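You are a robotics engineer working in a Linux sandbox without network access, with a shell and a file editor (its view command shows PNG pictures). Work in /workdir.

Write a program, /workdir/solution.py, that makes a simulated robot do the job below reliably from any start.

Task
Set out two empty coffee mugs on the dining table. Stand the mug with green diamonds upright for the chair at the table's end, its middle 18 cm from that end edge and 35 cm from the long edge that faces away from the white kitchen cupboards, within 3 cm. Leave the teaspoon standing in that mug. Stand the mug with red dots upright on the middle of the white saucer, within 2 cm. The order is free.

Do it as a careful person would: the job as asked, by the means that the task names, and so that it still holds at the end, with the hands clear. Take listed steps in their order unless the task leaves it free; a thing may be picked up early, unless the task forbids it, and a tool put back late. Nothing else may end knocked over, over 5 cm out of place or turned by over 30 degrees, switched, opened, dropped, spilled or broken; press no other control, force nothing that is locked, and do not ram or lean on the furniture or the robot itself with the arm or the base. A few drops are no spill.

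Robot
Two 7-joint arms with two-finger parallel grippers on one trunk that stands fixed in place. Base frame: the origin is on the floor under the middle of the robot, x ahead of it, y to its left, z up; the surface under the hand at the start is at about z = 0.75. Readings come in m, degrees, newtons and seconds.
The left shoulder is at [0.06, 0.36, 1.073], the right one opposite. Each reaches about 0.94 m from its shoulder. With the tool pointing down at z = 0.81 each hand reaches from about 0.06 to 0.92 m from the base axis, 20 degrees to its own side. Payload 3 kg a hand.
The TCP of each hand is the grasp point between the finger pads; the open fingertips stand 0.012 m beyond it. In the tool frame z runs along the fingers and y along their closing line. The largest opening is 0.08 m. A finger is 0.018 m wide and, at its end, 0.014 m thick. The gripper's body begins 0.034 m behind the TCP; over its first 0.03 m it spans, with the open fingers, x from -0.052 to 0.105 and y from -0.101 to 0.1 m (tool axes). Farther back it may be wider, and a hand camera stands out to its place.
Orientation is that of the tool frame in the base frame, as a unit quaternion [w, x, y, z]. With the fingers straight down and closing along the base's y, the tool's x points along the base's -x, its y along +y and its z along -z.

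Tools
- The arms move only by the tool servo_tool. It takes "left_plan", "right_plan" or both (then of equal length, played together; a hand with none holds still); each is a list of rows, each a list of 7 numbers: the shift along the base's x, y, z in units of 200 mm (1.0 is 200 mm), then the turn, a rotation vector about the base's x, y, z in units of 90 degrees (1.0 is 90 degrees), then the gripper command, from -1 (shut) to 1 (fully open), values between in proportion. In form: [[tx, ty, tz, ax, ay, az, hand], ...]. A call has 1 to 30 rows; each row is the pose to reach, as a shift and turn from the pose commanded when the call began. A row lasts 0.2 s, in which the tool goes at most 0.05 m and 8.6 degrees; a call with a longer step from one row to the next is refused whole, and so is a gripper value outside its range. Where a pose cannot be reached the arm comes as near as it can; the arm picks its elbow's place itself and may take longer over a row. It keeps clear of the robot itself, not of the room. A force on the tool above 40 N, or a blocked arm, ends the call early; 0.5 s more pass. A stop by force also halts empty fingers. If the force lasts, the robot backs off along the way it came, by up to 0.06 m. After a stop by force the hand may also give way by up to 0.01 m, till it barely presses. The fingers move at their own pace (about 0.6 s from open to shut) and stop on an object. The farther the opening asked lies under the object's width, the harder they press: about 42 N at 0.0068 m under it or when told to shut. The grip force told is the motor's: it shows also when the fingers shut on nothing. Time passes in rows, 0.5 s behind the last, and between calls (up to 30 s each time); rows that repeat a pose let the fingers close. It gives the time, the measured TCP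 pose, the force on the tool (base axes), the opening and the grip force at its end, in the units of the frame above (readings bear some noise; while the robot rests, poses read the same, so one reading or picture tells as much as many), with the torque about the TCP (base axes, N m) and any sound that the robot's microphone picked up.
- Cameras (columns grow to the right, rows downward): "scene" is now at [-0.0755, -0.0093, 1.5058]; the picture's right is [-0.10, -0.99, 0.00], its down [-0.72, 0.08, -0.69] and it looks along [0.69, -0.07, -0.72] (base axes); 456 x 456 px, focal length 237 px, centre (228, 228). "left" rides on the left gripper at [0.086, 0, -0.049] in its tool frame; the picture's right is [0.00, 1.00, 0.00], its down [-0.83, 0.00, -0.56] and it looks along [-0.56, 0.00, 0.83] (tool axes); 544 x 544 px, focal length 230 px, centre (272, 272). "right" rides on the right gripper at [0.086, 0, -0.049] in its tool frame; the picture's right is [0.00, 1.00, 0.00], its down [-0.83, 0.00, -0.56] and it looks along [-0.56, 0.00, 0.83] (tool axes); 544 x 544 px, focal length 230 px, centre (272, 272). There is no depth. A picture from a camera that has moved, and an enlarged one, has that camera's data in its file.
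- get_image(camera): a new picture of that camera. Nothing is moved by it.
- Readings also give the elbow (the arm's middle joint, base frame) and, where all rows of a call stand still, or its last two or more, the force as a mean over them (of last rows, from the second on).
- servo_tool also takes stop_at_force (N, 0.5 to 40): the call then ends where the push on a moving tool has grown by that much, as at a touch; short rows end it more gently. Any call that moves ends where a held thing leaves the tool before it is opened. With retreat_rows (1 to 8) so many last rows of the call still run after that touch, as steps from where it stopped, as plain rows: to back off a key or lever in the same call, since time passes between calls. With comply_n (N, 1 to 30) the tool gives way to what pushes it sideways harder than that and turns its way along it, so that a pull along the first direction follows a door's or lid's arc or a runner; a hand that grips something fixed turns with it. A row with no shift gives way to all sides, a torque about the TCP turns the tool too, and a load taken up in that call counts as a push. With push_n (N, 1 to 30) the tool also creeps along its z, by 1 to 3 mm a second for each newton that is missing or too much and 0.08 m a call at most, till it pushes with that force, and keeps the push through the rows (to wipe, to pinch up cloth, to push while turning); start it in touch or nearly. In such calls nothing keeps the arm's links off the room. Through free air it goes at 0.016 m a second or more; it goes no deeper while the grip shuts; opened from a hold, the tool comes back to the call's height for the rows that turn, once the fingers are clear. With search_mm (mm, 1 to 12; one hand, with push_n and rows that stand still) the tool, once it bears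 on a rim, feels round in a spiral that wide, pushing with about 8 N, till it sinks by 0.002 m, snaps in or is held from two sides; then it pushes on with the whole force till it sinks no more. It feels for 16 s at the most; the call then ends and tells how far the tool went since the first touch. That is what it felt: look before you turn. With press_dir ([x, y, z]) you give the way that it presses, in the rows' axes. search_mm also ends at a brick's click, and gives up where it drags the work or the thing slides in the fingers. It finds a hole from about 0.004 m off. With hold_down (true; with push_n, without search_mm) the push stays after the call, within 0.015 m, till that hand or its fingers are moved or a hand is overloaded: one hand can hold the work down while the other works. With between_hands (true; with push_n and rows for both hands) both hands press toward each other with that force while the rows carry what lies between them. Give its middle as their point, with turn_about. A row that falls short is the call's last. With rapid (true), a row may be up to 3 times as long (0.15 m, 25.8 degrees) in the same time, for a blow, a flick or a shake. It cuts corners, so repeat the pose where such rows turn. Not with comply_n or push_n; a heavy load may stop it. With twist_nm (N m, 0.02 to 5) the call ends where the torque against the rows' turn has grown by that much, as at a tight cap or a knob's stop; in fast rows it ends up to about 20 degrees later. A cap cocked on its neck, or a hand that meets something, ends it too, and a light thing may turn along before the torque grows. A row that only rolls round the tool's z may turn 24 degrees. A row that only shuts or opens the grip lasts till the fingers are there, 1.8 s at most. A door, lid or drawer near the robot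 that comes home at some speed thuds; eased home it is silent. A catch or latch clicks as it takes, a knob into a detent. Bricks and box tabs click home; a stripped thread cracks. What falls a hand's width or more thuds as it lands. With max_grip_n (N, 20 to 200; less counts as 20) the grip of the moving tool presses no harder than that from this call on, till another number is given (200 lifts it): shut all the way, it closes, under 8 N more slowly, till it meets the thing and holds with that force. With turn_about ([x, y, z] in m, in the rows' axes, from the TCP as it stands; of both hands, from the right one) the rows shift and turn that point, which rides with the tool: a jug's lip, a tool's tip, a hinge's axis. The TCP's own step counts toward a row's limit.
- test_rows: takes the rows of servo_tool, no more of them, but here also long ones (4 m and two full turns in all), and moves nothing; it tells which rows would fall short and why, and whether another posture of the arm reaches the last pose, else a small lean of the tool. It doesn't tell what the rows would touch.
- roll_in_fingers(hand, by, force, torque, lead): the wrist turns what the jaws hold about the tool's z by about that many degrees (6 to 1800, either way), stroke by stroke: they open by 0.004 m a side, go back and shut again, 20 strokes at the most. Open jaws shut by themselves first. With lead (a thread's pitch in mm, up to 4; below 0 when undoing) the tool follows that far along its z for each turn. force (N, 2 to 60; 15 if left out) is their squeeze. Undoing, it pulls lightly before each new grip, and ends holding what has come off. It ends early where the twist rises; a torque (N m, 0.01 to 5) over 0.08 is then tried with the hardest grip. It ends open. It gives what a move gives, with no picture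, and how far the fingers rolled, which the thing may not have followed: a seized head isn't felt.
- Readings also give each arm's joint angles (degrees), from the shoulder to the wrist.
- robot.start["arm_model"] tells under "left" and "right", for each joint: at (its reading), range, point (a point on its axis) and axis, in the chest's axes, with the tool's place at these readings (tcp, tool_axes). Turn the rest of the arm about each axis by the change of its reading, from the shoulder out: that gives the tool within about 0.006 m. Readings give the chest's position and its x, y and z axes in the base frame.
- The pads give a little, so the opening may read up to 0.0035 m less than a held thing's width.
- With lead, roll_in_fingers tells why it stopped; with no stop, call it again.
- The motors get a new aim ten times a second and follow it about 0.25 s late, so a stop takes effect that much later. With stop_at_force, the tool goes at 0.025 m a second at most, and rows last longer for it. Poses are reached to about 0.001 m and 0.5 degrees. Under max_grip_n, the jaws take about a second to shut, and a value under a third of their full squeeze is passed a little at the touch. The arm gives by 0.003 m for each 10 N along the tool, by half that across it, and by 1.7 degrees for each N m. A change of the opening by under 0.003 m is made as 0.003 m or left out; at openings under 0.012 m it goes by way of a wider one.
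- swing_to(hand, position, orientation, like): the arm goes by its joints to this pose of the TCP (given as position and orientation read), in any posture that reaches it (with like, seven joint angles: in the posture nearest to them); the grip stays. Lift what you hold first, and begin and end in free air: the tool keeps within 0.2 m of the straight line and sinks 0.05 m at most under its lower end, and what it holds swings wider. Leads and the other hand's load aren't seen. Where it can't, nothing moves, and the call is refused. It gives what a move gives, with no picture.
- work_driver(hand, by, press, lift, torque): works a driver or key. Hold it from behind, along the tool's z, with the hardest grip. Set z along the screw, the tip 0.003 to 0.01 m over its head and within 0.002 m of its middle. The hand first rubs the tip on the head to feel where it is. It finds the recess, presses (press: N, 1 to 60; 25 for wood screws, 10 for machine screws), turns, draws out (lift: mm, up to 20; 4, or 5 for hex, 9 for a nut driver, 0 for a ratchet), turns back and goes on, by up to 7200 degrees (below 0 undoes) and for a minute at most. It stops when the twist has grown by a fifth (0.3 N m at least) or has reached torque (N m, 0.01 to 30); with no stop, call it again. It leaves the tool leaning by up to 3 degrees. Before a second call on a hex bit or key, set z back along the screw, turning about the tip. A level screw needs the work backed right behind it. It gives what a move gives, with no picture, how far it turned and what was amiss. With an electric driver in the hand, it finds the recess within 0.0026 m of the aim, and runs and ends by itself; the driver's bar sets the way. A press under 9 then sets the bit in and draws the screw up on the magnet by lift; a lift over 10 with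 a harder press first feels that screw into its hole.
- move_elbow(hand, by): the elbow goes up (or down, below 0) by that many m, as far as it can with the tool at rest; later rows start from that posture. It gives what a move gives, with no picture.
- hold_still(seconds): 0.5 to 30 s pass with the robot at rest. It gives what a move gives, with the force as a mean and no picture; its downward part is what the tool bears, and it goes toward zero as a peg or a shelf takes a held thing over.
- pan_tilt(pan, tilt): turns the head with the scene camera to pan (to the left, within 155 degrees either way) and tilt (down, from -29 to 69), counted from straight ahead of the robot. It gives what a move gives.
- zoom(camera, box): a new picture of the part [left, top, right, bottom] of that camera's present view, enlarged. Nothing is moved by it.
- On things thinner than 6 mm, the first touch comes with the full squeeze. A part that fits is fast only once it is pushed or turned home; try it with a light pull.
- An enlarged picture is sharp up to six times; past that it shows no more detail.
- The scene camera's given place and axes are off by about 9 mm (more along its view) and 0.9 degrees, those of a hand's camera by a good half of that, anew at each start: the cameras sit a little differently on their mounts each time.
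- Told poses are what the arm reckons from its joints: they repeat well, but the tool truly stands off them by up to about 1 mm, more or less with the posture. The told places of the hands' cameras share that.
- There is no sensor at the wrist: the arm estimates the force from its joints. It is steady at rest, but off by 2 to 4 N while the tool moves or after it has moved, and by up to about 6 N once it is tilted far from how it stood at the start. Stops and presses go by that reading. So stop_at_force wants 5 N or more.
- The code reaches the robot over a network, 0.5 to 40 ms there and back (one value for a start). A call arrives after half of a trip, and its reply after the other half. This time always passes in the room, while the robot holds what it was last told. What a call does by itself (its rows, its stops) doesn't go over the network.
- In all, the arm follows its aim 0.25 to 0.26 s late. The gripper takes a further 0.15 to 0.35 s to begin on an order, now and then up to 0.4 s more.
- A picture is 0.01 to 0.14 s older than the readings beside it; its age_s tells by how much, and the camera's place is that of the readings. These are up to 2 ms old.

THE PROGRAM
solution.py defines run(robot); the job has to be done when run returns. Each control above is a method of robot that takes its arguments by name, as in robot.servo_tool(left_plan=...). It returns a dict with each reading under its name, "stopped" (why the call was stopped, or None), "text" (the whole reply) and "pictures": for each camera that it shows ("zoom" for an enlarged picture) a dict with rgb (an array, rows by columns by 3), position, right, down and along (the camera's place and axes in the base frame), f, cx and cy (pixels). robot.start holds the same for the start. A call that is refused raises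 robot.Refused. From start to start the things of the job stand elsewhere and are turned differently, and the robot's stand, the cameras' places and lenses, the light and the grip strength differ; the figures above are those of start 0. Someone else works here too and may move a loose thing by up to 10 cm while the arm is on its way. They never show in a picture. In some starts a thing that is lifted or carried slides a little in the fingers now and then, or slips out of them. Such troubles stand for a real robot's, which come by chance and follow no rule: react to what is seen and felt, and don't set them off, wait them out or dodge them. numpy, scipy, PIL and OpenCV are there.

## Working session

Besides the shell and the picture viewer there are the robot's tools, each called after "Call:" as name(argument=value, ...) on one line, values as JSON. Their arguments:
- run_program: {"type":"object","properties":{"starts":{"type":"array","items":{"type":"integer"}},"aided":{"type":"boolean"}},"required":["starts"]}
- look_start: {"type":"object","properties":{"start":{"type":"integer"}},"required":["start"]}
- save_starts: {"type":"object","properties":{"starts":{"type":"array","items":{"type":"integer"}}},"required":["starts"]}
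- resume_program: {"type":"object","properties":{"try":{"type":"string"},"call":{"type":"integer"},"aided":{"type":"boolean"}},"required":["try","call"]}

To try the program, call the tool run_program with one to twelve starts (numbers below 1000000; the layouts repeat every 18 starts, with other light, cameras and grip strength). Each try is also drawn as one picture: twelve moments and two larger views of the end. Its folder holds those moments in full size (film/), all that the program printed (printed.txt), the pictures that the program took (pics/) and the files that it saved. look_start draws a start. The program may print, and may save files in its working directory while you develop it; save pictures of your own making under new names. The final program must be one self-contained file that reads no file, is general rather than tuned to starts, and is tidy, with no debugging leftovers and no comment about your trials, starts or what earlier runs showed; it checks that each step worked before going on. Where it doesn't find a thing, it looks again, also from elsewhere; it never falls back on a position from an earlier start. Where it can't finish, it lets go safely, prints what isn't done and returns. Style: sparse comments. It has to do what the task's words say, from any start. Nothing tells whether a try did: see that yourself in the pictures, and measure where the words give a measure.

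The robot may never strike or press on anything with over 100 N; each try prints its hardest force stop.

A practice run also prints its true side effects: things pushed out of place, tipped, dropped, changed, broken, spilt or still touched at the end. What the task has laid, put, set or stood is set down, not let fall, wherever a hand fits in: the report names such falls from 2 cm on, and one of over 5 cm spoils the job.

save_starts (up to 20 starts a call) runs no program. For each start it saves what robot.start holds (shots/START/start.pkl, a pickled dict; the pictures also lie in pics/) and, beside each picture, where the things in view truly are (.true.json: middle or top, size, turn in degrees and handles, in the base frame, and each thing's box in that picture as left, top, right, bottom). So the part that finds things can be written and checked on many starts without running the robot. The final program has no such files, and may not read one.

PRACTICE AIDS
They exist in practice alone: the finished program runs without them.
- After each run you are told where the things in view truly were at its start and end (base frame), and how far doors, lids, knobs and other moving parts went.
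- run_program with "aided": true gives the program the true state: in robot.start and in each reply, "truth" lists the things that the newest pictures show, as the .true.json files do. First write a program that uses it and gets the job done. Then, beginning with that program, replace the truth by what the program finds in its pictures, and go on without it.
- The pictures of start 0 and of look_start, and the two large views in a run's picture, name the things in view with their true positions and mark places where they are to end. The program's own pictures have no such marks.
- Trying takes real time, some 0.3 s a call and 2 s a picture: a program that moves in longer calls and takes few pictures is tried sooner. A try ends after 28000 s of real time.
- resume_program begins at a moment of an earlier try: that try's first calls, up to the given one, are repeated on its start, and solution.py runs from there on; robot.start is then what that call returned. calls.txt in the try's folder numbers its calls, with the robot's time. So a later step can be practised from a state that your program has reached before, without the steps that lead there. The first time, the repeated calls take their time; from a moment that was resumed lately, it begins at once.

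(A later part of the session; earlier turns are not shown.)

```bash
cd /workdir && ls && cat build.sh && cat src/a_head.py src/b_see.py
```

```text
base.py
build.sh
data.py
debug_tail.py
dump.py
mont.py
pics
runs
see.py
shots
solution.py
src
start0
t_cl.py
t_edge.py
t_gap.py
t_h.py
t_hold.py
t_mask.py
t_plan.py
t_see.py
t_tab.py
#!/bin/bash
cd /workdir; cat src/[a-e]_*.py > see.py
if [ "$1" = final ]; then cp see.py solution.py; else cat see.py debug_tail.py > solution.py; fi
python3 -c "import solution"
"""Sets out two mugs and a teaspoon on the dining table.

The hand cameras survey the table before every step; the next step follows from what they show.
A pose is [x, y, z, yaw, pitch, roll] in metres and degrees, with zero angles for fingers down.
"""
from contextlib import contextmanager
from dataclasses import dataclass, replace
from itertools import product

import cv2
import numpy as np
from scipy import ndimage
from scipy.optimize import least_squares
from scipy.spatial import cKDTree
from scipy.spatial.transform import Rotation

TABLE_Z = 0.75
FROM_END, FROM_SIDE = 0.18, 0.35
MUG_R, MUG_H, MUG_WALL, MUG_FLOOR, HANDLE_R = 0.040, 0.088, 0.005, 0.009, 0.072
SAUCER_R, SAUCER_H, SAUCER_FLOOR = 0.070, 0.020, 0.006
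# The teaspoon from handle end to tip: place along it, half width, height when it lies.
SPOON = np.array([
    [-0.069, 0.0030, 0.002], [-0.047, 0.0037, 0.003], [-0.020, 0.0032, 0.007],
    [0.016, 0.0022, 0.013], [0.024, 0.0025, 0.012], [0.029, 0.0090, 0.010],
    [0.037, 0.0130, 0.009], [0.047, 0.0145, 0.009], [0.057, 0.0125, 0.009],
    [0.065, 0.0080, 0.009], [0.070, 0.0035, 0.009]])
FINGERS_DOWN = np.diag([-1.0, 1.0, -1.0])
OFF_CENTRE = 0.005  # a mug with its handle has its middle a little off its axis


class Setback(Exception):
    """A step did not work out; the table has to be surveyed again."""


def heading(degrees):
    a = np.radians(degrees)
    return np.stack([np.cos(a), np.sin(a), np.zeros_like(a)], -1)


def point(xy, height=0.0):
    return np.array([xy[0], xy[1], TABLE_Z + height])


def raised(height):
    return np.array([0.0, 0.0, height])


def distance(a, b):
    return float(np.linalg.norm(np.asarray(a)[:2] - np.asarray(b)[:2]))


def wrapped(degrees):
    return (degrees + 180.0) % 360.0 - 180.0


def lattice(*axes):
    return np.stack(np.meshgrid(*axes, indexing="ij"), -1).reshape(-1, len(axes))


def frame(yaw, pitch=0.0, roll=0.0):
    angles = np.stack(np.broadcast_arrays(yaw, roll, pitch), -1)
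    return Rotation.from_euler("ZXY", angles, degrees=True).as_matrix()


def tool_axes(pose):
    return frame(*pose.T[3:]) @ FINGERS_DOWN


def pose_of(position, axes, near_yaw):
    yaw, roll, pitch = Rotation.from_matrix(axes @ FINGERS_DOWN).as_euler("ZXY", degrees=True)
    return np.array([*position, near_yaw + wrapped(yaw - near_yaw), pitch, roll])


def lifted(pose, height):
    return pose + [0, 0, height, 0, 0, 0]


def placed(points, pose):
    return pose[..., None, :3] + points @ np.swapaxes(tool_axes(pose), -1, -2)


def in_tool(points, pose):
    return (points - pose[:3]) @ tool_axes(pose)


# ---------------------------------------------------------------- seeing

@dataclass
class Mug:
    xy: np.ndarray
    handle: float
    foot: float = 0.0

    @property
    def middle(self):
        return self.xy + OFF_CENTRE * heading(self.handle)[:2]

    def points(self):
        wall = [MUG_R * heading(a) + raised(z)
                for a in range(0, 360, 12) for z in np.linspace(0, MUG_H, 10)]
        ear = [r * heading(self.handle) + raised(z)
               for r in np.linspace(0, HANDLE_R, 9) for z in np.linspace(0.02, 0.075, 7)]
        return point(self.xy, self.foot) + np.array(wall + ear)


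def saucer_points(xy):
    return point(xy) + np.array([r * heading(a) + raised(SAUCER_H * r / SAUCER_R)
                                 for r in np.linspace(0.01, SAUCER_R, 7) for a in range(0, 360, 6)])


@dataclass
class Spoon:
    xy: np.ndarray
    yaw: float

    def points(self):
        return point(self.xy) + spoon_outline(0.0) @ frame(self.yaw).T


def spoon_outline(margin, scale=1.0):
    """Points along both sides of the spoon, in its own frame."""
    along = np.r_[np.linspace(-0.066, 0.02, 18), np.linspace(0.027, 0.068, 12)]
    half = np.interp(along, SPOON[:, 0], SPOON[:, 1]) * scale + margin
    height = np.interp(along, SPOON[:, 0], SPOON[:, 2])
    return np.vstack([np.c_[along, half, height], np.c_[along, -half, height]])


class View:
    """A hand camera's picture, with the colour measures that tell things from wood."""

    def __init__(self, picture, pose, opening, mount):
        self.told = (np.array(picture["position"]),
                     np.stack([picture["right"], picture["down"], picture["along"]], 1))
        self.focal, self.centre = picture["f"], np.array([picture["cx"], picture["cy"]])
        self.pose, self.opening = pose, opening
        self.rgb = cv2.GaussianBlur(picture["rgb"].astype(np.float32), (0, 0), 0.7) + 3
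        red, green, blue = np.moveaxis(self.rgb, 2, 0)
        self.blueness, self.greenness = blue / red, green / red
        self.light = np.log(red + green + blue)
        tint = green / (red + blue)
        tint /= np.median(tint)
        self.red = (tint < 0.8) & (self.greenness < 0.7)
        self.green = (tint > 1.13) & (self.greenness > 0.85)
        self.china = np.maximum(np.clip((self.blueness - 0.5) / 0.25, 0, 1), self.red | self.green)
        self.remount(mount)

    def remount(self, mount):
        position, axes = self.told
        self.position = position + axes @ mount[:3]
        self.axes = axes @ Rotation.from_rotvec(mount[3:]).as_matrix()
        finger = np.vstack([lattice([-0.011, 0.011], [-0.002, 0.017], [-0.006, 0.014]),
                            lattice([-0.013, 0.013], [-0.002, 0.032], [-0.036])])
        finger[:, 1] += self.opening / 2
        palm = lattice([-0.022, 0.022], [-0.1, 0.1], [-0.06, -0.032])
        self.hidden = np.zeros(self.light.shape, np.uint8)
        for part in (finger, finger * [1, -1, 1], palm):
            self.hide(placed(part, self.pose))
        return self

    def hide(self, points):
        cv2.fillConvexPoly(self.hidden, cv2.convexHull(self.project(points).astype(np.int32)), 1)
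        return self

    def project(self, points):
        local = (points - self.position) @ self.axes
        return self.focal * local[..., :2] / np.maximum(local[..., 2:], 1e-3) + self.centre

    def sample(self, image, points):
        """The image's values at these points; NaN out of view and behind the hand."""
        column, row = np.moveaxis(self.project(points) - 0.5, -1, 0)
        return ndimage.map_coordinates(np.where(self.hidden, np.nan, image), [row, column],
                                       order=1, cval=np.nan)

    def plan_view(self, image, xs, ys, height, outside=0.0):
        """The image as it falls on a level grid."""
        basis = np.array([[0, xs[1] - xs[0], xs[0]], [ys[1] - ys[0], 0, ys[0]],
                          [0, 0, TABLE_Z + height]])
        basis[:, 2] -= self.position
        lens = np.array([[self.focal, 0, self.centre[0] - 0.5],
                         [0, self.focal, self.centre[1] - 0.5], [0, 0, 1]])
        mapping = lens @ self.axes.T @ basis
        plan = cv2.warpPerspective(np.where(self.hidden, outside, image).astype(np.float32), mapping,
                                   (len(ys), len(xs)), borderValue=outside,
                                   flags=cv2.INTER_LINEAR | cv2.WARP_INVERSE_MAP)
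        depth = (mapping[2, 0] * np.arange(len(ys)) + mapping[2, 1] * np.arange(len(xs))[:, None]
                 + mapping[2, 2])
        return np.where(depth > 0.02, plan, outside)

    def wood(self):
        """Pixels that show bare wood, without even a glass in front of it."""
        blueness = cv2.GaussianBlur(self.blueness, (0, 0), 0.8)
        woody = (self.greenness > 0.5) & (self.greenness < 0.85)
        ahead = lattice(np.linspace(0.5, 0.95, 30), np.linspace(-0.3, 0.4, 40), [TABLE_Z])
        usual = np.nanpercentile(self.sample(np.where(woody, blueness, 1.0), ahead), 15)
        return woody & (blueness < min(usual, 0.28) + 0.055)

    def oddness(self, depth):
        """How much each pixel stands out from its surroundings, as mirror-like steel does."""
        size = int(0.03 * self.focal / depth) * 2 + 1
        around = cv2.medianBlur(np.clip(self.rgb, 0, 255).astype(np.uint8), size) + 1.0
        light = np.abs(self.light - np.log(around.sum(2))) / 0.45
        tint = (self.blueness - around[..., 2] / around[..., 0]) / 0.25
        return np.clip(np.maximum(light, tint), 0, 1)


def mean_seen(values, least=0.3):
    """Mean over the last axis of what is in view; NaN where too little is."""
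    seen = np.isfinite(values)
    mean = np.where(seen, values, 0).sum(-1) / np.maximum(seen.sum(-1), 1)
    return np.where(seen.mean(-1) >= least, mean, np.nan)


def over_views(scores):
    """Mean over the views; of many, only the four best count, since a thing may be hidden."""
    best = -np.sort(-np.stack(scores, -1), -1)[..., :4]
    return np.nansum(best, -1) / np.maximum(np.isfinite(best).sum(-1), min(len(scores), 2))


def climb(score, guess, stages):
    """Coarse-to-fine grid search; a stage is (reach, step) with one value for each unknown."""
    best, value = np.array(guess, float), 0.0
    for stage, (reach, step) in enumerate(stages):
        trials = best + lattice(*[np.arange(-r, r + s / 2, s) for r, s in zip(reach, step)])
        values = score(trials, stage)
        best, value = trials[np.argmax(values)], float(values.max())
    return best, value


def peaks(score, xs, ys, count, apart):
    score = score.copy()
    for _ in range(count):
        i, j = np.unravel_index(np.argmax(score), score.shape)
        if score[i, j] <= 0:
            return
        yield (i, j), np.array([xs[i], ys[j]])
        score[np.hypot(xs[:, None] - xs[i], ys - ys[j]) < apart] = 0


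def camera_mount(views):
    """Shift and turn of a hand camera on its mount, from where the open finger pads show."""
    brightest = np.max([v.rgb.max(2) / np.median(v.rgb[:300].max(2)) for v in views], 0)
    dark = cv2.morphologyEx((brightest < 0.55).astype(np.uint8), cv2.MORPH_OPEN, np.ones((5, 5)))
    _, _, stats, middles = cv2.connectedComponentsWithStats(dark)
    middles = middles[(stats[:, 4] > 1000) & (stats[:, 4] < 4500)] + 0.5
    view = views[0].remount(np.zeros(6))
    pads = placed(np.array([[-0.0005, -0.045, 0.0035], [-0.0005, 0.045, 0.0035]]), view.pose)
    gaps = np.linalg.norm(view.project(pads)[:, None] - middles, axis=2)
    if not len(middles) or gaps.min(1).max() > 60:
        return None
    seen = middles[gaps.argmin(1)]
    spread = np.array([0.003, 0.003, 0.005, 0.007, 0.007, 0.007])

    def misfit(x):
        return np.r_[2 * (view.remount(x * spread).project(pads) - seen).ravel(), x]
    return least_squares(misfit, np.zeros(6)).x * spread


GRID_X, GRID_Y = np.arange(0.25, 1.15, 0.005), np.arange(-0.6, 0.65, 0.005)
LEVELS = np.arange(0.005, 0.33, 0.01)


def standing_space(views):
    """Voxels [x, y, level] through which no view sees wood and that stand on the table."""
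    woods = [v.wood() for v in views]
    solid = np.stack([
        np.max([v.plan_view(w, GRID_X, GRID_Y, z) for v, w in zip(views, woods)], 0) < 0.7
        for z in LEVELS], -1)
    solid = ndimage.binary_opening(solid, np.ones((2, 2, 1)))
    rooted = np.cumprod(solid, 2).astype(bool)
    return solid & ndimage.binary_dilation(rooted, np.ones((5, 5, 1)))


def disc(radius, hole=0.0):
    span = np.arange(-int(radius / 0.005), int(radius / 0.005) + 1) * 0.005
    distances = np.hypot(span[:, None], span)
    return (distances <= radius) & (distances >= hole)


def ring_mean(plan, inner, outer):
    ring = disc(outer, inner)
    return cv2.filter2D(plan.astype(float), -1, ring / ring.sum())


def cells_near(points, reach):
    cells = lattice(GRID_X, GRID_Y)
    gaps = cKDTree(points[:, :2]).query(cells, distance_upper_bound=reach)[0]
    return np.isfinite(gaps).reshape(len(GRID_X), -1)


def find_clutter(views, space, known):
    """Points that fill whatever else stands on the table. Wide pale things are flat ones."""
    height = (space * (LEVELS + 0.005)).max(2)
    pale = np.min([v.plan_view(v.china, GRID_X, GRID_Y, 0.02, 1.0) for v in views], 0) > 0.5
    flat = ndimage.binary_opening(ndimage.binary_fill_holes(pale), np.ones((23, 23)))
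    flat = ndimage.binary_dilation(flat, disc(0.011))
    height[flat & (height < 0.13)] = 0.025
    height[cells_near(known, 0.012) & ~flat] = 0
    height[cells_near(known, 0.006)] = 0
    height = ndimage.grey_opening(height, footprint=disc(0.018))
    solid = (height > 0.022)[..., None] & (LEVELS + 0.004 < height[..., None])
    skin = np.argwhere(solid & ~ndimage.binary_erosion(solid, np.ones((3, 3, 3))))
    return np.c_[GRID_X[skin[:, 0]], GRID_Y[skin[:, 1]], TABLE_Z + LEVELS[skin[:, 2]] + 0.005]


def step_across(view, image, inner, outer):
    return view.sample(image, inner) - view.sample(image, outer)


RING_STAGES = [((0.016, 0.016), (0.002, 0.002)), ((0.003, 0.003), (0.0005, 0.0005))]


def fit_saucer(views, guess):
    ring = heading(np.arange(0.0, 360, 6))

    def score(trials, stage):
        gap = (0.005, 0.003)[stage]
        middle = np.c_[trials, np.full(len(trials), TABLE_Z + SAUCER_H)][:, None]
        return over_views([mean_seen(step_across(
            v, v.china, middle + (SAUCER_R - gap) * ring, middle + (SAUCER_R + gap) * ring))
            for v in views])
    return climb(score, guess, RING_STAGES)


def find_saucer(views):
    china = np.min([v.plan_view(v.china, GRID_X, GRID_Y, SAUCER_H, 1.0) for v in views], 0)
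    score = ring_mean(china, 0.045, 0.064) - ring_mean(china, 0.076, 0.09)
    fits = [fit_saucer(views, xy) for _, xy in peaks(score, GRID_X, GRID_Y, 3, 0.05)]
    xy, support = max(fits, key=lambda fit: fit[1], default=(None, 0))
    return xy if support > 0.45 else None


def fit_mug(views, guess, foot=0.0):
    """Fits rim and flanks of an upright mug; gives its axis and how well the edges agree."""
    ring = heading(np.arange(0.0, 360, 7.5))
    top = raised(MUG_H - 0.001)

    def score(trials, stage):
        base = np.c_[trials, np.full(len(trials), TABLE_Z + foot)][:, None]
        scores = []
        for v in views:
            away = point(guess, foot) + top - v.position
            gap = max((0.003, 0.0012)[stage], 1.5 * np.linalg.norm(away) / v.focal)
            bearing = np.degrees(np.arctan2(away[1], away[0]))
            graze = np.degrees(np.arccos(min(MUG_R / np.hypot(*away[:2]), 1.0)))
            far = ring[ring @ heading(bearing) >= -np.cos(np.radians(graze)) - 1e-6]
            flanks = heading(bearing + 180 + np.repeat([-graze, graze], 6))
            rise = np.tile(np.linspace(0.3, 0.9, 6), 2)[:, None] * top
            out = np.vstack([far, flanks])
            edge = base + MUG_R * out + np.vstack([np.tile(top, (len(far), 1)), rise])
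            outline = step_across(v, v.china, edge - gap * out, edge + gap * out)
            lip = base + top + (MUG_R - MUG_WALL + 0.001) * ring
            hollow = np.clip(step_across(v, v.light, lip + gap * ring, lip - gap * ring), -0.3, 0.3)
            scores.append(0.65 * mean_seen(outline) + 0.35 * mean_seen(hollow) / 0.3)
        return over_views(scores)
    return climb(score, guess, RING_STAGES)


def pattern_share(views, xys, colour):
    """How much of the wall of a mug at each of these places shows the colour, china else."""
    band = lattice(np.arange(0.0, 360, 10), np.linspace(0.02, 0.06, 5))
    out = heading(band[:, 0])
    wall = np.c_[xys, np.full(len(xys), TABLE_Z)][:, None] + MUG_R * out + band[:, 1:] * raised(1)
    tints, chinas = [], []
    for v in views:
        sight = v.position - wall
        facing = (sight * out).sum(2) > 0.25 * np.linalg.norm(sight, axis=2)
        tints.append(np.where(facing, v.sample(getattr(v, colour), wall), np.nan))
        chinas.append(np.where(facing, v.sample(v.china, wall), np.nan))
    tint, china = (np.nan_to_num(mean_seen(np.hstack(s), 0.02)) for s in (tints, chinas))
    return np.clip(np.minimum(tint / 0.04, (0.7 - tint) / 0.2), 0, 1) * china ** 2


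def handle_bearing(views, xy, foot=0.0):
    """The bearing at which a thin loop of china stands out from the mug."""
    bearings = np.arange(0.0, 360, 4)
    loop = np.array([[0.052, 0.071], [0.06, 0.069], [0.066, 0.062], [0.068, 0.052], [0.065, 0.04]])
    ear = point(xy, foot) + heading(bearings)[:, None] * loop[:, :1] + loop[:, 1:] * raised(1)
    scores = []
    for v in views:
        size = int(0.009 * v.focal / np.linalg.norm(point(xy, MUG_H) - v.position)) * 2 + 1
        thin = cv2.morphologyEx(v.china, cv2.MORPH_TOPHAT, np.ones((size, size)))
        scores.append(mean_seen(v.sample(cv2.dilate(2 * thin + v.china, np.ones((3, 3))), ear)))
    return bearings[np.argmax(ndimage.gaussian_filter1d(over_views(scores), 1, mode="wrap"))]


def find_mug(views, space, colour):
    body = space[..., 3:8].all(2)
    score = ndimage.binary_erosion(body, disc(0.025)) * np.maximum(ring_mean(~body, 0.048, 0.065) - 0.2, 0)
    i, j = np.nonzero(score)
    score[i, j] *= pattern_share(views, np.c_[GRID_X[i], GRID_Y[j]], colour)
    best, most = None, 0.0
    for _, guess in peaks(score, GRID_X, GRID_Y, 6, 0.02):
        xy, support = fit_mug(views, guess)
        share = pattern_share(views, xy[None], colour)[0]
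        if support > 0.3 and share > 0.3 and support * share > most:
            best, most = xy, support * share
    return None if best is None else Mug(best, handle_bearing(views, best))


def fit_spoon(view, guess):
    """Fits a lying spoon: its outline has to stand out, and the table round it must not."""
    depth = np.linalg.norm(point(guess.xy) - view.position)
    oddness, gap = view.oddness(depth), 0.002 + 1.5 * depth / view.focal
    ends = np.array([[0.07 + gap, 0, 0.009]] * 4 + [[-0.069 - gap, 0, 0.002]] * 3)
    inside = np.vstack([spoon_outline(0, 0.3), spoon_outline(0, 0.85)])
    outside = np.vstack([spoon_outline(gap), ends])

    def score(trials, stage):
        origins = np.c_[trials[:, :2], np.full(len(trials), TABLE_Z)][:, None]
        axes = frame(trials[:, 2]).transpose(0, 2, 1)

        def mean(shape):
            values, bowl = view.sample(oddness, origins + shape @ axes), shape[:, 0] > 0.025
            return (mean_seen(values[:, bowl], 0.6) + mean_seen(values[:, ~bowl], 0.3)) / 2
        return np.nan_to_num(mean(inside) - mean(outside))
    best, support = climb(score, [*guess.xy, guess.yaw], [
        ((0.012, 0.012, 9), (0.002, 0.002, 3)), ((0.002, 0.002, 2.25), (0.0005, 0.0005, 0.75))])
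    return Spoon(best[:2], best[2]), support


def find_spoon(views, table, taken):
    """The best match for the spoon on the bare table, away from the points of other things."""
    cell = 0.002
    xs, ys = np.arange(0.28, 1.0, cell), np.arange(-0.55, 0.5, cell)
    plans = [v.plan_view(v.oddness(v.position[2] - TABLE_Z), xs, ys, 0.008, np.nan) for v in views]
    odd = np.nan_to_num(mean_seen(np.stack(plans, -1), 1.5 / len(views))).astype(np.float32)
    yaws = np.arange(0.0, 360, 6)

    def response(shape, yaw):
        kernel = np.zeros((91, 91), np.float32)
        np.add.at(kernel, tuple(np.rint((shape @ frame(yaw).T)[:, :2] / cell + 45).astype(int).T), 1)
        return np.maximum(cv2.filter2D(odd, -1, kernel / len(shape)), 0)
    core, around = np.vstack([spoon_outline(0, 0), spoon_outline(0, 0.6)]), spoon_outline(0.011)
    bowl = core[:, 0] > 0.025
    scores = np.array([np.sqrt(response(core[bowl], a) * response(core[~bowl], a))
                       - response(around, a) for a in yaws])
    cells = lattice(xs, ys)
    bare = np.isinf(cKDTree(taken[:, :2]).query(cells, distance_upper_bound=0.016)[0])
    bare = (bare & (table.inset(cells) > 0)).reshape(odd.shape)
    best, most = None, 0.42
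    for (i, j), xy in peaks(scores.max(0) * bare, xs, ys, 4, 0.04):
        guess = Spoon(xy, yaws[scores[:, i, j].argmax()])
        spoons, supports = zip(*sorted((fit_spoon(v, guess) for v in views), key=lambda f: f[1])[-3:])
        if np.mean(supports) > most:
            best = Spoon(np.median([s.xy for s in spoons], 0), np.median([s.yaw for s in spoons]))
            most = np.mean(supports)
    return best


def standing_spoon(mug, bearing, along):
    """Points along a spoon that rests on the mug's floor and leans on its rim at this bearing."""
    tip = point(mug.xy, mug.foot + MUG_FLOOR) - 0.02 * heading(bearing)
    rim = point(mug.xy, mug.foot + MUG_H) + (MUG_R - MUG_WALL) * heading(bearing)
    return tip + np.outer(along, (rim - tip) / np.linalg.norm(rim - tip))


def find_standing_spoon(views, mug):
    """The bearing at which a steel handle stands out over the rim, if one does."""
    return None


@dataclass
class Hold:
    """A pinch of the spoon: where along it, and how far the fingers lean away from the camera.

    The camera is on the bowl's side unless flipped. Jaws that come down askew swing the spoon round.
    """
    along: float
    pitch: float
    flip: bool = False
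    skew: float = 0.0

    @property
    def opening(self):
        skew = np.radians(abs(self.skew))
        return 0.028 / np.cos(skew) + 0.018 * np.tan(skew)

    def pose(self, spoon):
        """The tool's pose with its fingertips on the table."""
        lean = np.radians(abs(self.pitch))
        height = 0.012 * np.cos(lean) + 0.009 * np.sin(lean)
        return np.array([*point(spoon.xy, height) + self.along * heading(spoon.yaw),
                         spoon.yaw + (0 if self.flip else 180) + self.skew, self.pitch, 0])

    def shape(self, points):
        """Points of the held spoon's frame in the tool's."""
        return in_tool(point((0, 0)) + points, replace(self, skew=0.0).pose(Spoon(np.zeros(2), 0.0)))


def fit_hold(view, guess):
    """Measures from its outline how the spoon sits in the fingers."""
    colours = np.log(np.moveaxis(view.rgb, 2, 0))
    inner, outer = spoon_outline(-0.0008), spoon_outline(0.0008)
    bowl = inner[:, 0] > 0.025
    tip = np.array([[0.069, 0, 0.009]] * 3), np.array([[0.0715, 0, 0.009]] * 3)
    rims = np.stack([np.vstack([inner[bowl], tip[0]]), np.vstack([outer[bowl], tip[1]])])

    def score(trials, stage):
        points = np.array([Hold(a, p).shape(rims) + [0, side, 0] for a, p, side in trials])
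        seen = np.array([view.sample(c, placed(points, view.pose)) for c in colours])
        contrast = np.clip(np.abs(seen[:, :, 0] - seen[:, :, 1]).mean(0) / 0.35, 0, 1)
        drift = np.abs(trials[:, 0] - guess.along) * 3 + np.abs(trials[:, 1] - guess.pitch) * 0.002
        return np.nan_to_num(mean_seen(contrast, 0.7)) - drift
    best, support = climb(score, [guess.along, guess.pitch, 0], [
        ((0.015, 30, 0.003), (0.0015, 2.5, 0.001)), ((0.001, 2, 0.0005), (0.0005, 1, 0.0005))])
    return Hold(*best[:2]), support


@dataclass
class Table:
    """The near long edge and the end edge, each as its offset along its inward normal."""
    yaw: float
    side: float
    end: float

    def inset(self, xy):
        local = np.asarray(xy)[..., :2] @ frame(self.yaw)[:2, :2]
        return np.minimum(local[..., 0] - self.side, local[..., 1] - self.end)

    def spot(self, from_side, from_end):
        return frame(self.yaw)[:2, :2] @ [self.side + from_side, self.end + from_end]


def edge_strength(views, lines, normal):
    """The colour step across each line that three views agree on at the table's height."""
    strengths = []
    for v in views:
        inner, outer = lines + 0.005 * normal, lines - 0.005 * normal
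        steps = [mean_seen(np.clip(step_across(v, image, inner, outer) / full, -1, 1), 0.4)
                 for image, full in ((v.blueness, 0.06), (v.greenness, 0.06), (v.light, 0.2))]
        strengths.append(np.nan_to_num(np.linalg.norm(steps, axis=0)))
    return np.sort(strengths, 0)[-3:].prod(0) ** (1 / 3)


def find_table(views, things):
    """Finds the two edges as the strongest straight steps beyond the things on the table."""
    def strongest(yaws, axis, offsets, span):
        found = []
        for yaw in yaws:
            normal, along = frame(yaw).T[[axis, 1 - axis]]
            lines = offsets[:, None, None] * normal + span[:, None] * along + raised(TABLE_Z)
            strength = ndimage.gaussian_filter1d(edge_strength(views, lines, normal), 1)
            found.append((strength.max(), yaw, offsets[strength.argmax()]))
        return max(found)
    low = np.min(things, 0)
    side_strength, yaw, side = strongest(np.arange(-12, 12.1, 0.5), 0,
                                         np.arange(0.2, low[0], 0.002), np.linspace(-0.2, 0.4, 60))
    end_strength, _, end = strongest([yaw], 1, np.arange(-0.7, low[1] - 0.03, 0.002),
                                     side + np.linspace(0.12, 0.45, 60))
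    return Table(yaw, side, end) if min(side_strength, end_strength) > 0.4 else None
```

```bash
cd /workdir && cat src/c_move.py src/d_plan.py
```

```text
# ---------------------------------------------------------------- moving

def between(poses, step, turn=7.0):
    """Poses from the second to the last, filled in so that no stride is longer than these."""
    filled = []
    for a, b in zip(poses, poses[1:]):
        count = max(np.linalg.norm((b - a)[:3]) / step, np.linalg.norm((b - a)[3:]) / turn, 1)
        filled.extend(np.linspace(a, b, int(np.ceil(count)) + 1)[1:])
    return np.array(filled)


class Arm:
    def __init__(self, robot, side):
        self.robot, self.side, self.reply = robot, side, robot.start
        self.outward = 1 if side == "left" else -1
        self.grip, self.yaw, self.mount = 1.0, 0.0, None
        model, chest = robot.start["arm_model"][side], np.array(robot.start["chest axes"])
        self.rest, self.limits = np.array(model["at"]), np.array(model["range"])
        self.pivots = robot.start["chest position"] + np.array(model["point"]) @ chest
        self.hinges = np.array(model["axis"]) @ chest
        self.first_pose = self.pose

    def read(self, name):
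        return self.reply[f"{self.side}_{name}"]

    @property
    def pose(self):
        axes = Rotation.from_quat(np.roll(self.read("orientation"), -1)).as_matrix()
        return pose_of(self.read("position"), axes, self.yaw)

    @property
    def width(self):
        return self.read("gripper_width")

    def unwound(self, pose):
        """The same pose with its yaw in the span that this wrist can turn through."""
        middle = -66 * self.outward
        return np.r_[pose[:3], middle + wrapped(pose[3] - middle), pose[4:]]

    def servo(self, rows, **options):
        self.reply = self.robot.servo_tool(**{f"{self.side}_plan": rows}, **options)

    def try_move(self, *goals, step=0.04, turn=7.0, **options):
        """Moves through the goals; False if the move was stopped on the way."""
        poses = between([self.pose, *goals], step, turn)
        for part in np.array_split(poses, -(-len(poses) // 22)):
            start = self.pose
            turns = Rotation.from_matrix(tool_axes(part) @ tool_axes(start).T).as_rotvec(degrees=True)
            rows = np.c_[(part[:, :3] - start[:3]) / 0.2, turns / 90, np.full(len(part), self.grip)]
            self.servo(rows.tolist(), **options)
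            self.yaw = (start[3] + part[-1, 3]) / 2
            self.yaw = self.pose[3]
            if self.reply["stopped"]:
                return False
        return True

    def move(self, *goals, **options):
        if not self.try_move(*goals, **options):
            raise Setback(self.reply["stopped"])
        miss = self.pose - goals[-1]
        if np.linalg.norm(miss[:3]) > 0.008 or np.linalg.norm(miss[3:]) > 4:
            raise Setback(f"the {self.side} hand fell short of its goal")

    def feel_down(self, goal):
        """Sinks slowly past the goal until something bears; gives the height left to the goal."""
        self.try_move(lifted(goal, -0.004), step=0.0015, stop_at_force=6)
        return self.pose[2] - goal[2]

    def open_to(self, opening):
        self.grip = opening / 0.04 - 1
        self.servo([[0.0] * 6 + [self.grip]])

    def look(self):
        picture = self.robot.get_image(camera=self.side)["pictures"][self.side]
        return View(picture, self.pose, self.width, np.zeros(6) if self.mount is None else self.mount)

    def kinematics(self, joints):
        """Tool position and axes, Jacobian and wrist position for each row of joint angles."""
        turn, shift = np.tile(np.eye(3), (len(joints), 1, 1)), np.zeros((len(joints), 3))
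        hinges, pivots = [], []
        for k in range(7):
            hinges.append(turn @ self.hinges[k])
            pivots.append(turn @ self.pivots[k] + shift)
            angles = np.radians(joints[:, k:k + 1] - self.rest[k])
            turn = Rotation.from_rotvec(hinges[k] * angles).as_matrix() @ turn
            shift = pivots[k] - turn @ self.pivots[k]
        tcp = turn @ self.first_pose[:3] + shift
        jacobian = np.stack([np.c_[np.cross(h, tcp - p), 0.3 * h] for h, p in zip(hinges, pivots)], -1)
        return tcp, turn @ tool_axes(self.first_pose), jacobian, pivots[5]

    def strain(self, paths, room):
        """Follows paths [path, goal, 6] in the model; costs joint limits, haste and a low wrist."""
        joints = np.tile(self.read("joint angles"), (len(paths), 1))
        paths = np.concatenate([np.tile(self.pose, (len(paths), 1, 1)), paths], 1)
        cost = np.zeros(len(paths))
        for a, b in zip(paths.swapaxes(0, 1), paths.swapaxes(0, 1)[1:]):
            span = np.maximum(np.linalg.norm((b - a)[:, :3], axis=1) / 0.04,
                              np.linalg.norm((b - a)[:, 3:], axis=1) / 7)
            count = int(min(span.max(), 16)) + 1
            for goal in np.linspace(a, b, count + 1)[1:]:
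                before, goal_axes = joints, tool_axes(goal)
                for _ in range(3):
                    tcp, axes, jacobian, wrist = self.kinematics(joints)
                    twist = Rotation.from_matrix(goal_axes @ axes.swapaxes(1, 2)).as_rotvec()
                    error = np.c_[goal[:, :3] - tcp, 0.3 * twist]
                    damped = jacobian @ jacobian.swapaxes(1, 2) + 1e-4 * np.eye(6)
                    change = jacobian.swapaxes(1, 2) @ np.linalg.solve(damped, error[..., None])
                    joints = joints + np.clip(np.degrees(change[..., 0]), -30, 30)
                margin = np.minimum(joints - self.limits[:, 0], self.limits[:, 1] - joints).min(1)
                haste = np.abs(joints - before).max(1) / np.maximum(span / count, 0.3)
                now = ((np.maximum(25 - margin, 0) / 10) ** 2 + (np.maximum(haste - 15, 0) / 8) ** 2
                       + (np.maximum(60 - joints[:, 3], 0) / 12) ** 2
                       + crowding(room.gaps_at(wrist, 0.075)))
                cost = np.maximum(cost, now)
                cost[(margin < 3) | (np.linalg.norm(error, axis=1) > 0.003)] = np.inf
        return cost


# ---------------------------------------------------------------- planning

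ROOMY, TIGHTEST = 0.035, 0.008
HOVER, CARRY = 0.10, 0.035
RIM_OPENING = 0.036
SPOON_LEAN, SPOON_HOVER, LEANING_HOLD = 14.0, 0.105, Hold(-0.027, 30)


def box(xs, ys, zs, spacing=0.012):
    points = lattice(*[np.linspace(a, b, int((b - a) / spacing) + 2) for a, b in (xs, ys, zs)])
    return points[((points == points.min(0)) | (points == points.max(0))).any(1)]


def hand_shape(opening):
    """Points on the hand in the tool frame: fingers, body, cable box, camera and wrist."""
    finger = np.array([[x, opening / 2 + y * np.interp(z, [-0.034, 0], [0.028, 0.015]), z]
                       for x, y, z in product((-0.009, 0.009), (0, 1), np.linspace(-0.034, 0.012, 6))])
    return np.vstack([finger, finger * [1, -1, 1],
                      box((-0.02, 0.02), (-0.103, 0.103), (-0.11, -0.034)),
                      box((-0.053, -0.029), (-0.017, 0.017), (-0.083, -0.042)),
                      box((0.076, 0.11), (-0.013, 0.013), (-0.093, -0.05)),
                      box((-0.075, 0.075), (-0.075, 0.075), (-0.17, -0.115), 0.03)])


def crowding(gaps):
    return np.where(gaps < TIGHTEST, np.inf, ((ROOMY - gaps) / 0.01) ** 2)


class Room:
    """What is in the way, as points."""

    def __init__(self, table, clouds):
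        self.table, self.tree = table, cKDTree(np.vstack(list(clouds)))

    def plus(self, cloud):
        return Room(self.table, [self.tree.data, cloud])

    def gaps_at(self, points, radius=0.0):
        gaps = self.tree.query(points, distance_upper_bound=ROOMY + radius)[0]
        return np.minimum(gaps - radius, ROOMY)

    def gaps(self, shape, poses):
        return self.gaps_at(placed(shape, np.array(poses))).min(-1)

    def crowding(self, shape, poses):
        return crowding(self.gaps(shape, poses))

    def route(self, shape, grasp, release):
        """A low way over the table round what stands on it: cost and poses."""
        across = np.cross(release[:3] - grasp[:3], raised(1))
        across = np.r_[across / (np.linalg.norm(across) + 1e-9), 0, 0, 0]
        allowed = min(0.015, self.gaps(shape, [grasp, release]).min() - 0.002)
        options = sorted((200 * (lift - CARRY) + 8 * abs(aside) + abs(share - 0.5), lift, aside, share)
                         for lift, aside, share in product(
                             (CARRY, 0.07, 0.125), np.arange(-0.2, 0.21, 0.05), (0.5, 0.2, 0.8)))
        best = np.inf, None
        for cost, lift, aside, share in options:
            via = grasp + share * (release - grasp) + aside * across
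            if cost >= best[0] or self.table.inset(via) < 0.03:
                continue
            poses = [lifted(pose, lift) for pose in (grasp, via, release)]
            gaps = self.gaps(shape, between(poses, 0.025, 12))
            cost += ((ROOMY - gaps.min()) / 0.01) ** 2 / 2 + np.mean(((ROOMY - gaps) / 0.01) ** 2)
            if gaps.min() >= allowed and cost < best[0]:
                best = cost, poses
        return best


@dataclass
class Plan:
    cost: float
    arm: Arm = None
    grasp: np.ndarray = None
    release: np.ndarray = None
    shape: np.ndarray = None
    hold: Hold = None
    route: list = None


def cheapest(plans, count):
    return sorted((p for p in plans if np.isfinite(p.cost)), key=lambda p: p.cost)[:count]


def with_strain(plans, room, path):
    for arm in {p.arm for p in plans}:
        own = [p for p in plans if p.arm is arm]
        for plan, cost in zip(own, arm.strain(np.array([path(p) for p in own]), room)):
            plan.cost += cost
    return plans


def with_route(plans, room):
    """The best of these carrying plans, once the arm's strain and the way across are counted."""
    plans = with_strain(cheapest(plans, 600), room, lambda p: [
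        lifted(p.grasp, 2 * HOVER), p.grasp, lifted(p.release, CARRY), p.release])
    best = Plan(np.inf)
    for plan in cheapest(plans, 10):
        if plan.cost < best.cost:
            cost, route = room.route(plan.shape, plan.grasp, plan.release)
            best = min(best, replace(plan, cost=plan.cost + cost, route=route), key=lambda p: p.cost)
    return best


def rim_pose(mug, bearing, yaw, pitch):
    tcp = point(mug.xy, mug.foot + MUG_H - 0.018) + (MUG_R - MUG_WALL / 2) * heading(bearing)
    return np.array([*tcp, yaw, pitch, 0])


def plan_mug(arms, room, mug, goal, foot, contents):
    """Chooses a pinch of the rim that is clear of the handle and free at both ends."""
    hand, plans = hand_shape(RIM_OPENING), []
    turns = np.array([0, -30, 30, -60, 60, -100, 100, -150, 150])
    for bearing, side, pitch in product(mug.handle + np.arange(50, 311, 20), (-90, 90), (0, -15, 15)):
        grasp = rim_pose(mug, bearing, bearing + side, pitch)
        if len(contents) and cKDTree(contents).query(placed(hand, grasp))[0].min() < 0.012:
            continue
        cost = room.crowding(hand, [grasp])[0] + abs(pitch) / 10
        if np.isinf(cost):
            continue
        shape = np.vstack([hand, in_tool(mug.points(), grasp)])
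        releases = [rim_pose(replace(mug, xy=goal - OFF_CENTRE * heading(mug.handle + t)[:2], foot=foot),
                             bearing + t, grasp[3] + t, pitch) for t in turns]
        costs = cost + room.crowding(shape, releases) + np.abs(turns) / 60
        for arm in arms:
            unwind = arm.unwound(grasp) - grasp
            plans += [Plan(c + abs(grasp[3] + unwind[3]) / 150, arm, grasp + unwind, r + unwind, shape)
                      for c, r in zip(costs, releases)]
    return with_route(plans, room)


def hanging_pose(hold, mug, yaw):
    """The tool's pose with the spoon standing in the mug, its handle leaning toward the hand."""
    pose = np.array([0, 0, 0, yaw, hold.pitch + SPOON_LEAN - 90, 0])
    tip = placed(hold.shape(np.array([[0.07, 0, 0.009]])), pose)[0]
    pose[:3] = point(mug.xy, MUG_FLOOR + 0.001) + 0.010 * heading(yaw) - tip
    return pose


def spoon_path(plan):
    return [lifted(plan.grasp, 2 * HOVER), plan.grasp, lifted(plan.grasp, 0.17),
            lifted(plan.release, SPOON_HOVER), plan.release]


def spoon_pinches(arms, room, spoon, holds):
    """The best of these holds for hands coming down on the lying spoon; each has a cost."""
    plans = []
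    for hold, cost in holds:
        grasp, held = hold.pose(spoon), hold.shape(spoon_outline(0))
        cost += room.crowding(hand_shape(hold.opening), [grasp])[0]
        if hold.skew:
            swing = [grasp - [0, 0, 0, back, 0, 0] for back in (0, hold.skew / 3, hold.skew * 2 / 3)]
            cost += room.crowding(held, swing).max() / 2
        shape = np.vstack([hand_shape(0.028), held])
        plans += [Plan(cost, arm, arm.unwound(grasp), shape=shape, hold=hold) for arm in arms]
    plans = with_strain(cheapest(plans, 500), room, lambda p: [lifted(p.grasp, 2 * HOVER), p.grasp])
    return cheapest(plans, 16)


def plan_spoon_into(arms, room, spoon, mug):
    """Chooses a leaning pinch of the handle, from which the wrist can stand the spoon up."""
    with_mug, plans = room.plus(mug.points()), []
    holds = [(replace(LEANING_HOLD, pitch=pitch, skew=skew), abs(pitch - 30) / 5 + (skew / 10) ** 2)
             for pitch, skew in product((30, 35, 24, 18), (0, -10, 10, -20, 20))]
    for pinch in spoon_pinches(arms, with_mug, spoon, holds):
        releases = [pinch.arm.unwound(hanging_pose(pinch.hold, mug, yaw)) for yaw in range(0, 360, 20)]
        plans += [replace(pinch, cost=pinch.cost + cost + abs(pinch.grasp[3] - release[3]) / 120,
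                          release=release)
                  for release, cost in zip(releases, room.crowding(pinch.shape, releases))]
    plans = cheapest(with_strain(cheapest(plans, 300), with_mug, spoon_path), 10)
    for plan in plans:
        plan.cost += room.crowding(plan.shape, between(spoon_path(plan)[2:4], 0.03)).max()
    return min(plans, key=lambda p: p.cost, default=Plan(np.inf))


def open_places(arms, room, spoon, mug):
    """Places on the open table from which the spoon goes well into the mug, with their costs."""
    room = room.plus(mug.points())
    places = [Spoon(np.array([x, y]), yaw) for x, y, yaw in lattice(
        np.arange(0.44, 0.76, 0.04), np.arange(-0.32, 0.2, 0.04), np.arange(100, 261, 40))]
    places = [s for s in places if room.table.inset(s.points()).min() > 0.04]
    gaps = np.minimum(room.gaps(hand_shape(0.05), [LEANING_HOLD.pose(s) for s in places]),
                      [room.gaps_at(s.points(), 0.015).min() for s in places])
    costs = 2 * crowding(gaps) + [5 * distance(s.xy, spoon.xy) for s in places]
    plans = [Plan(cost, arm, arm.unwound(LEANING_HOLD.pose(s)),
                  arm.unwound(hanging_pose(LEANING_HOLD, mug, 40)), shape=s)
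             for arm, (s, cost) in product(arms, zip(places, costs))]
    plans = cheapest(with_strain(cheapest(plans, 500), room, spoon_path), 40)
    return [(plan.shape, plan.cost) for plan in plans]


def plan_spoon_aside(arms, room, spoon, places):
    """Chooses any free pinch of the spoon, and one of the places to lay it."""
    holds = [(Hold(along, pitch, flip, skew),
              abs(pitch) / 25 + 40 * abs(along + 0.012) + flip / 2 + (skew / 30) ** 2)
             for along, pitch, flip, skew in product(
                 (-0.012, -0.025, -0.038), (0, -12, -22, 15, 30), (False, True), range(-48, 49, 16))]
    plans = []
    for pinch, (place, cost) in product(spoon_pinches(arms, room, spoon, holds), places):
        release = pinch.arm.unwound(replace(pinch.hold, skew=0.0).pose(place))
        cost += room.crowding(pinch.shape, [release])[0] + abs(pinch.grasp[3] - release[3]) / 120
        plans.append(replace(pinch, cost=pinch.cost + cost, release=release))
    return with_route(plans, room)
```

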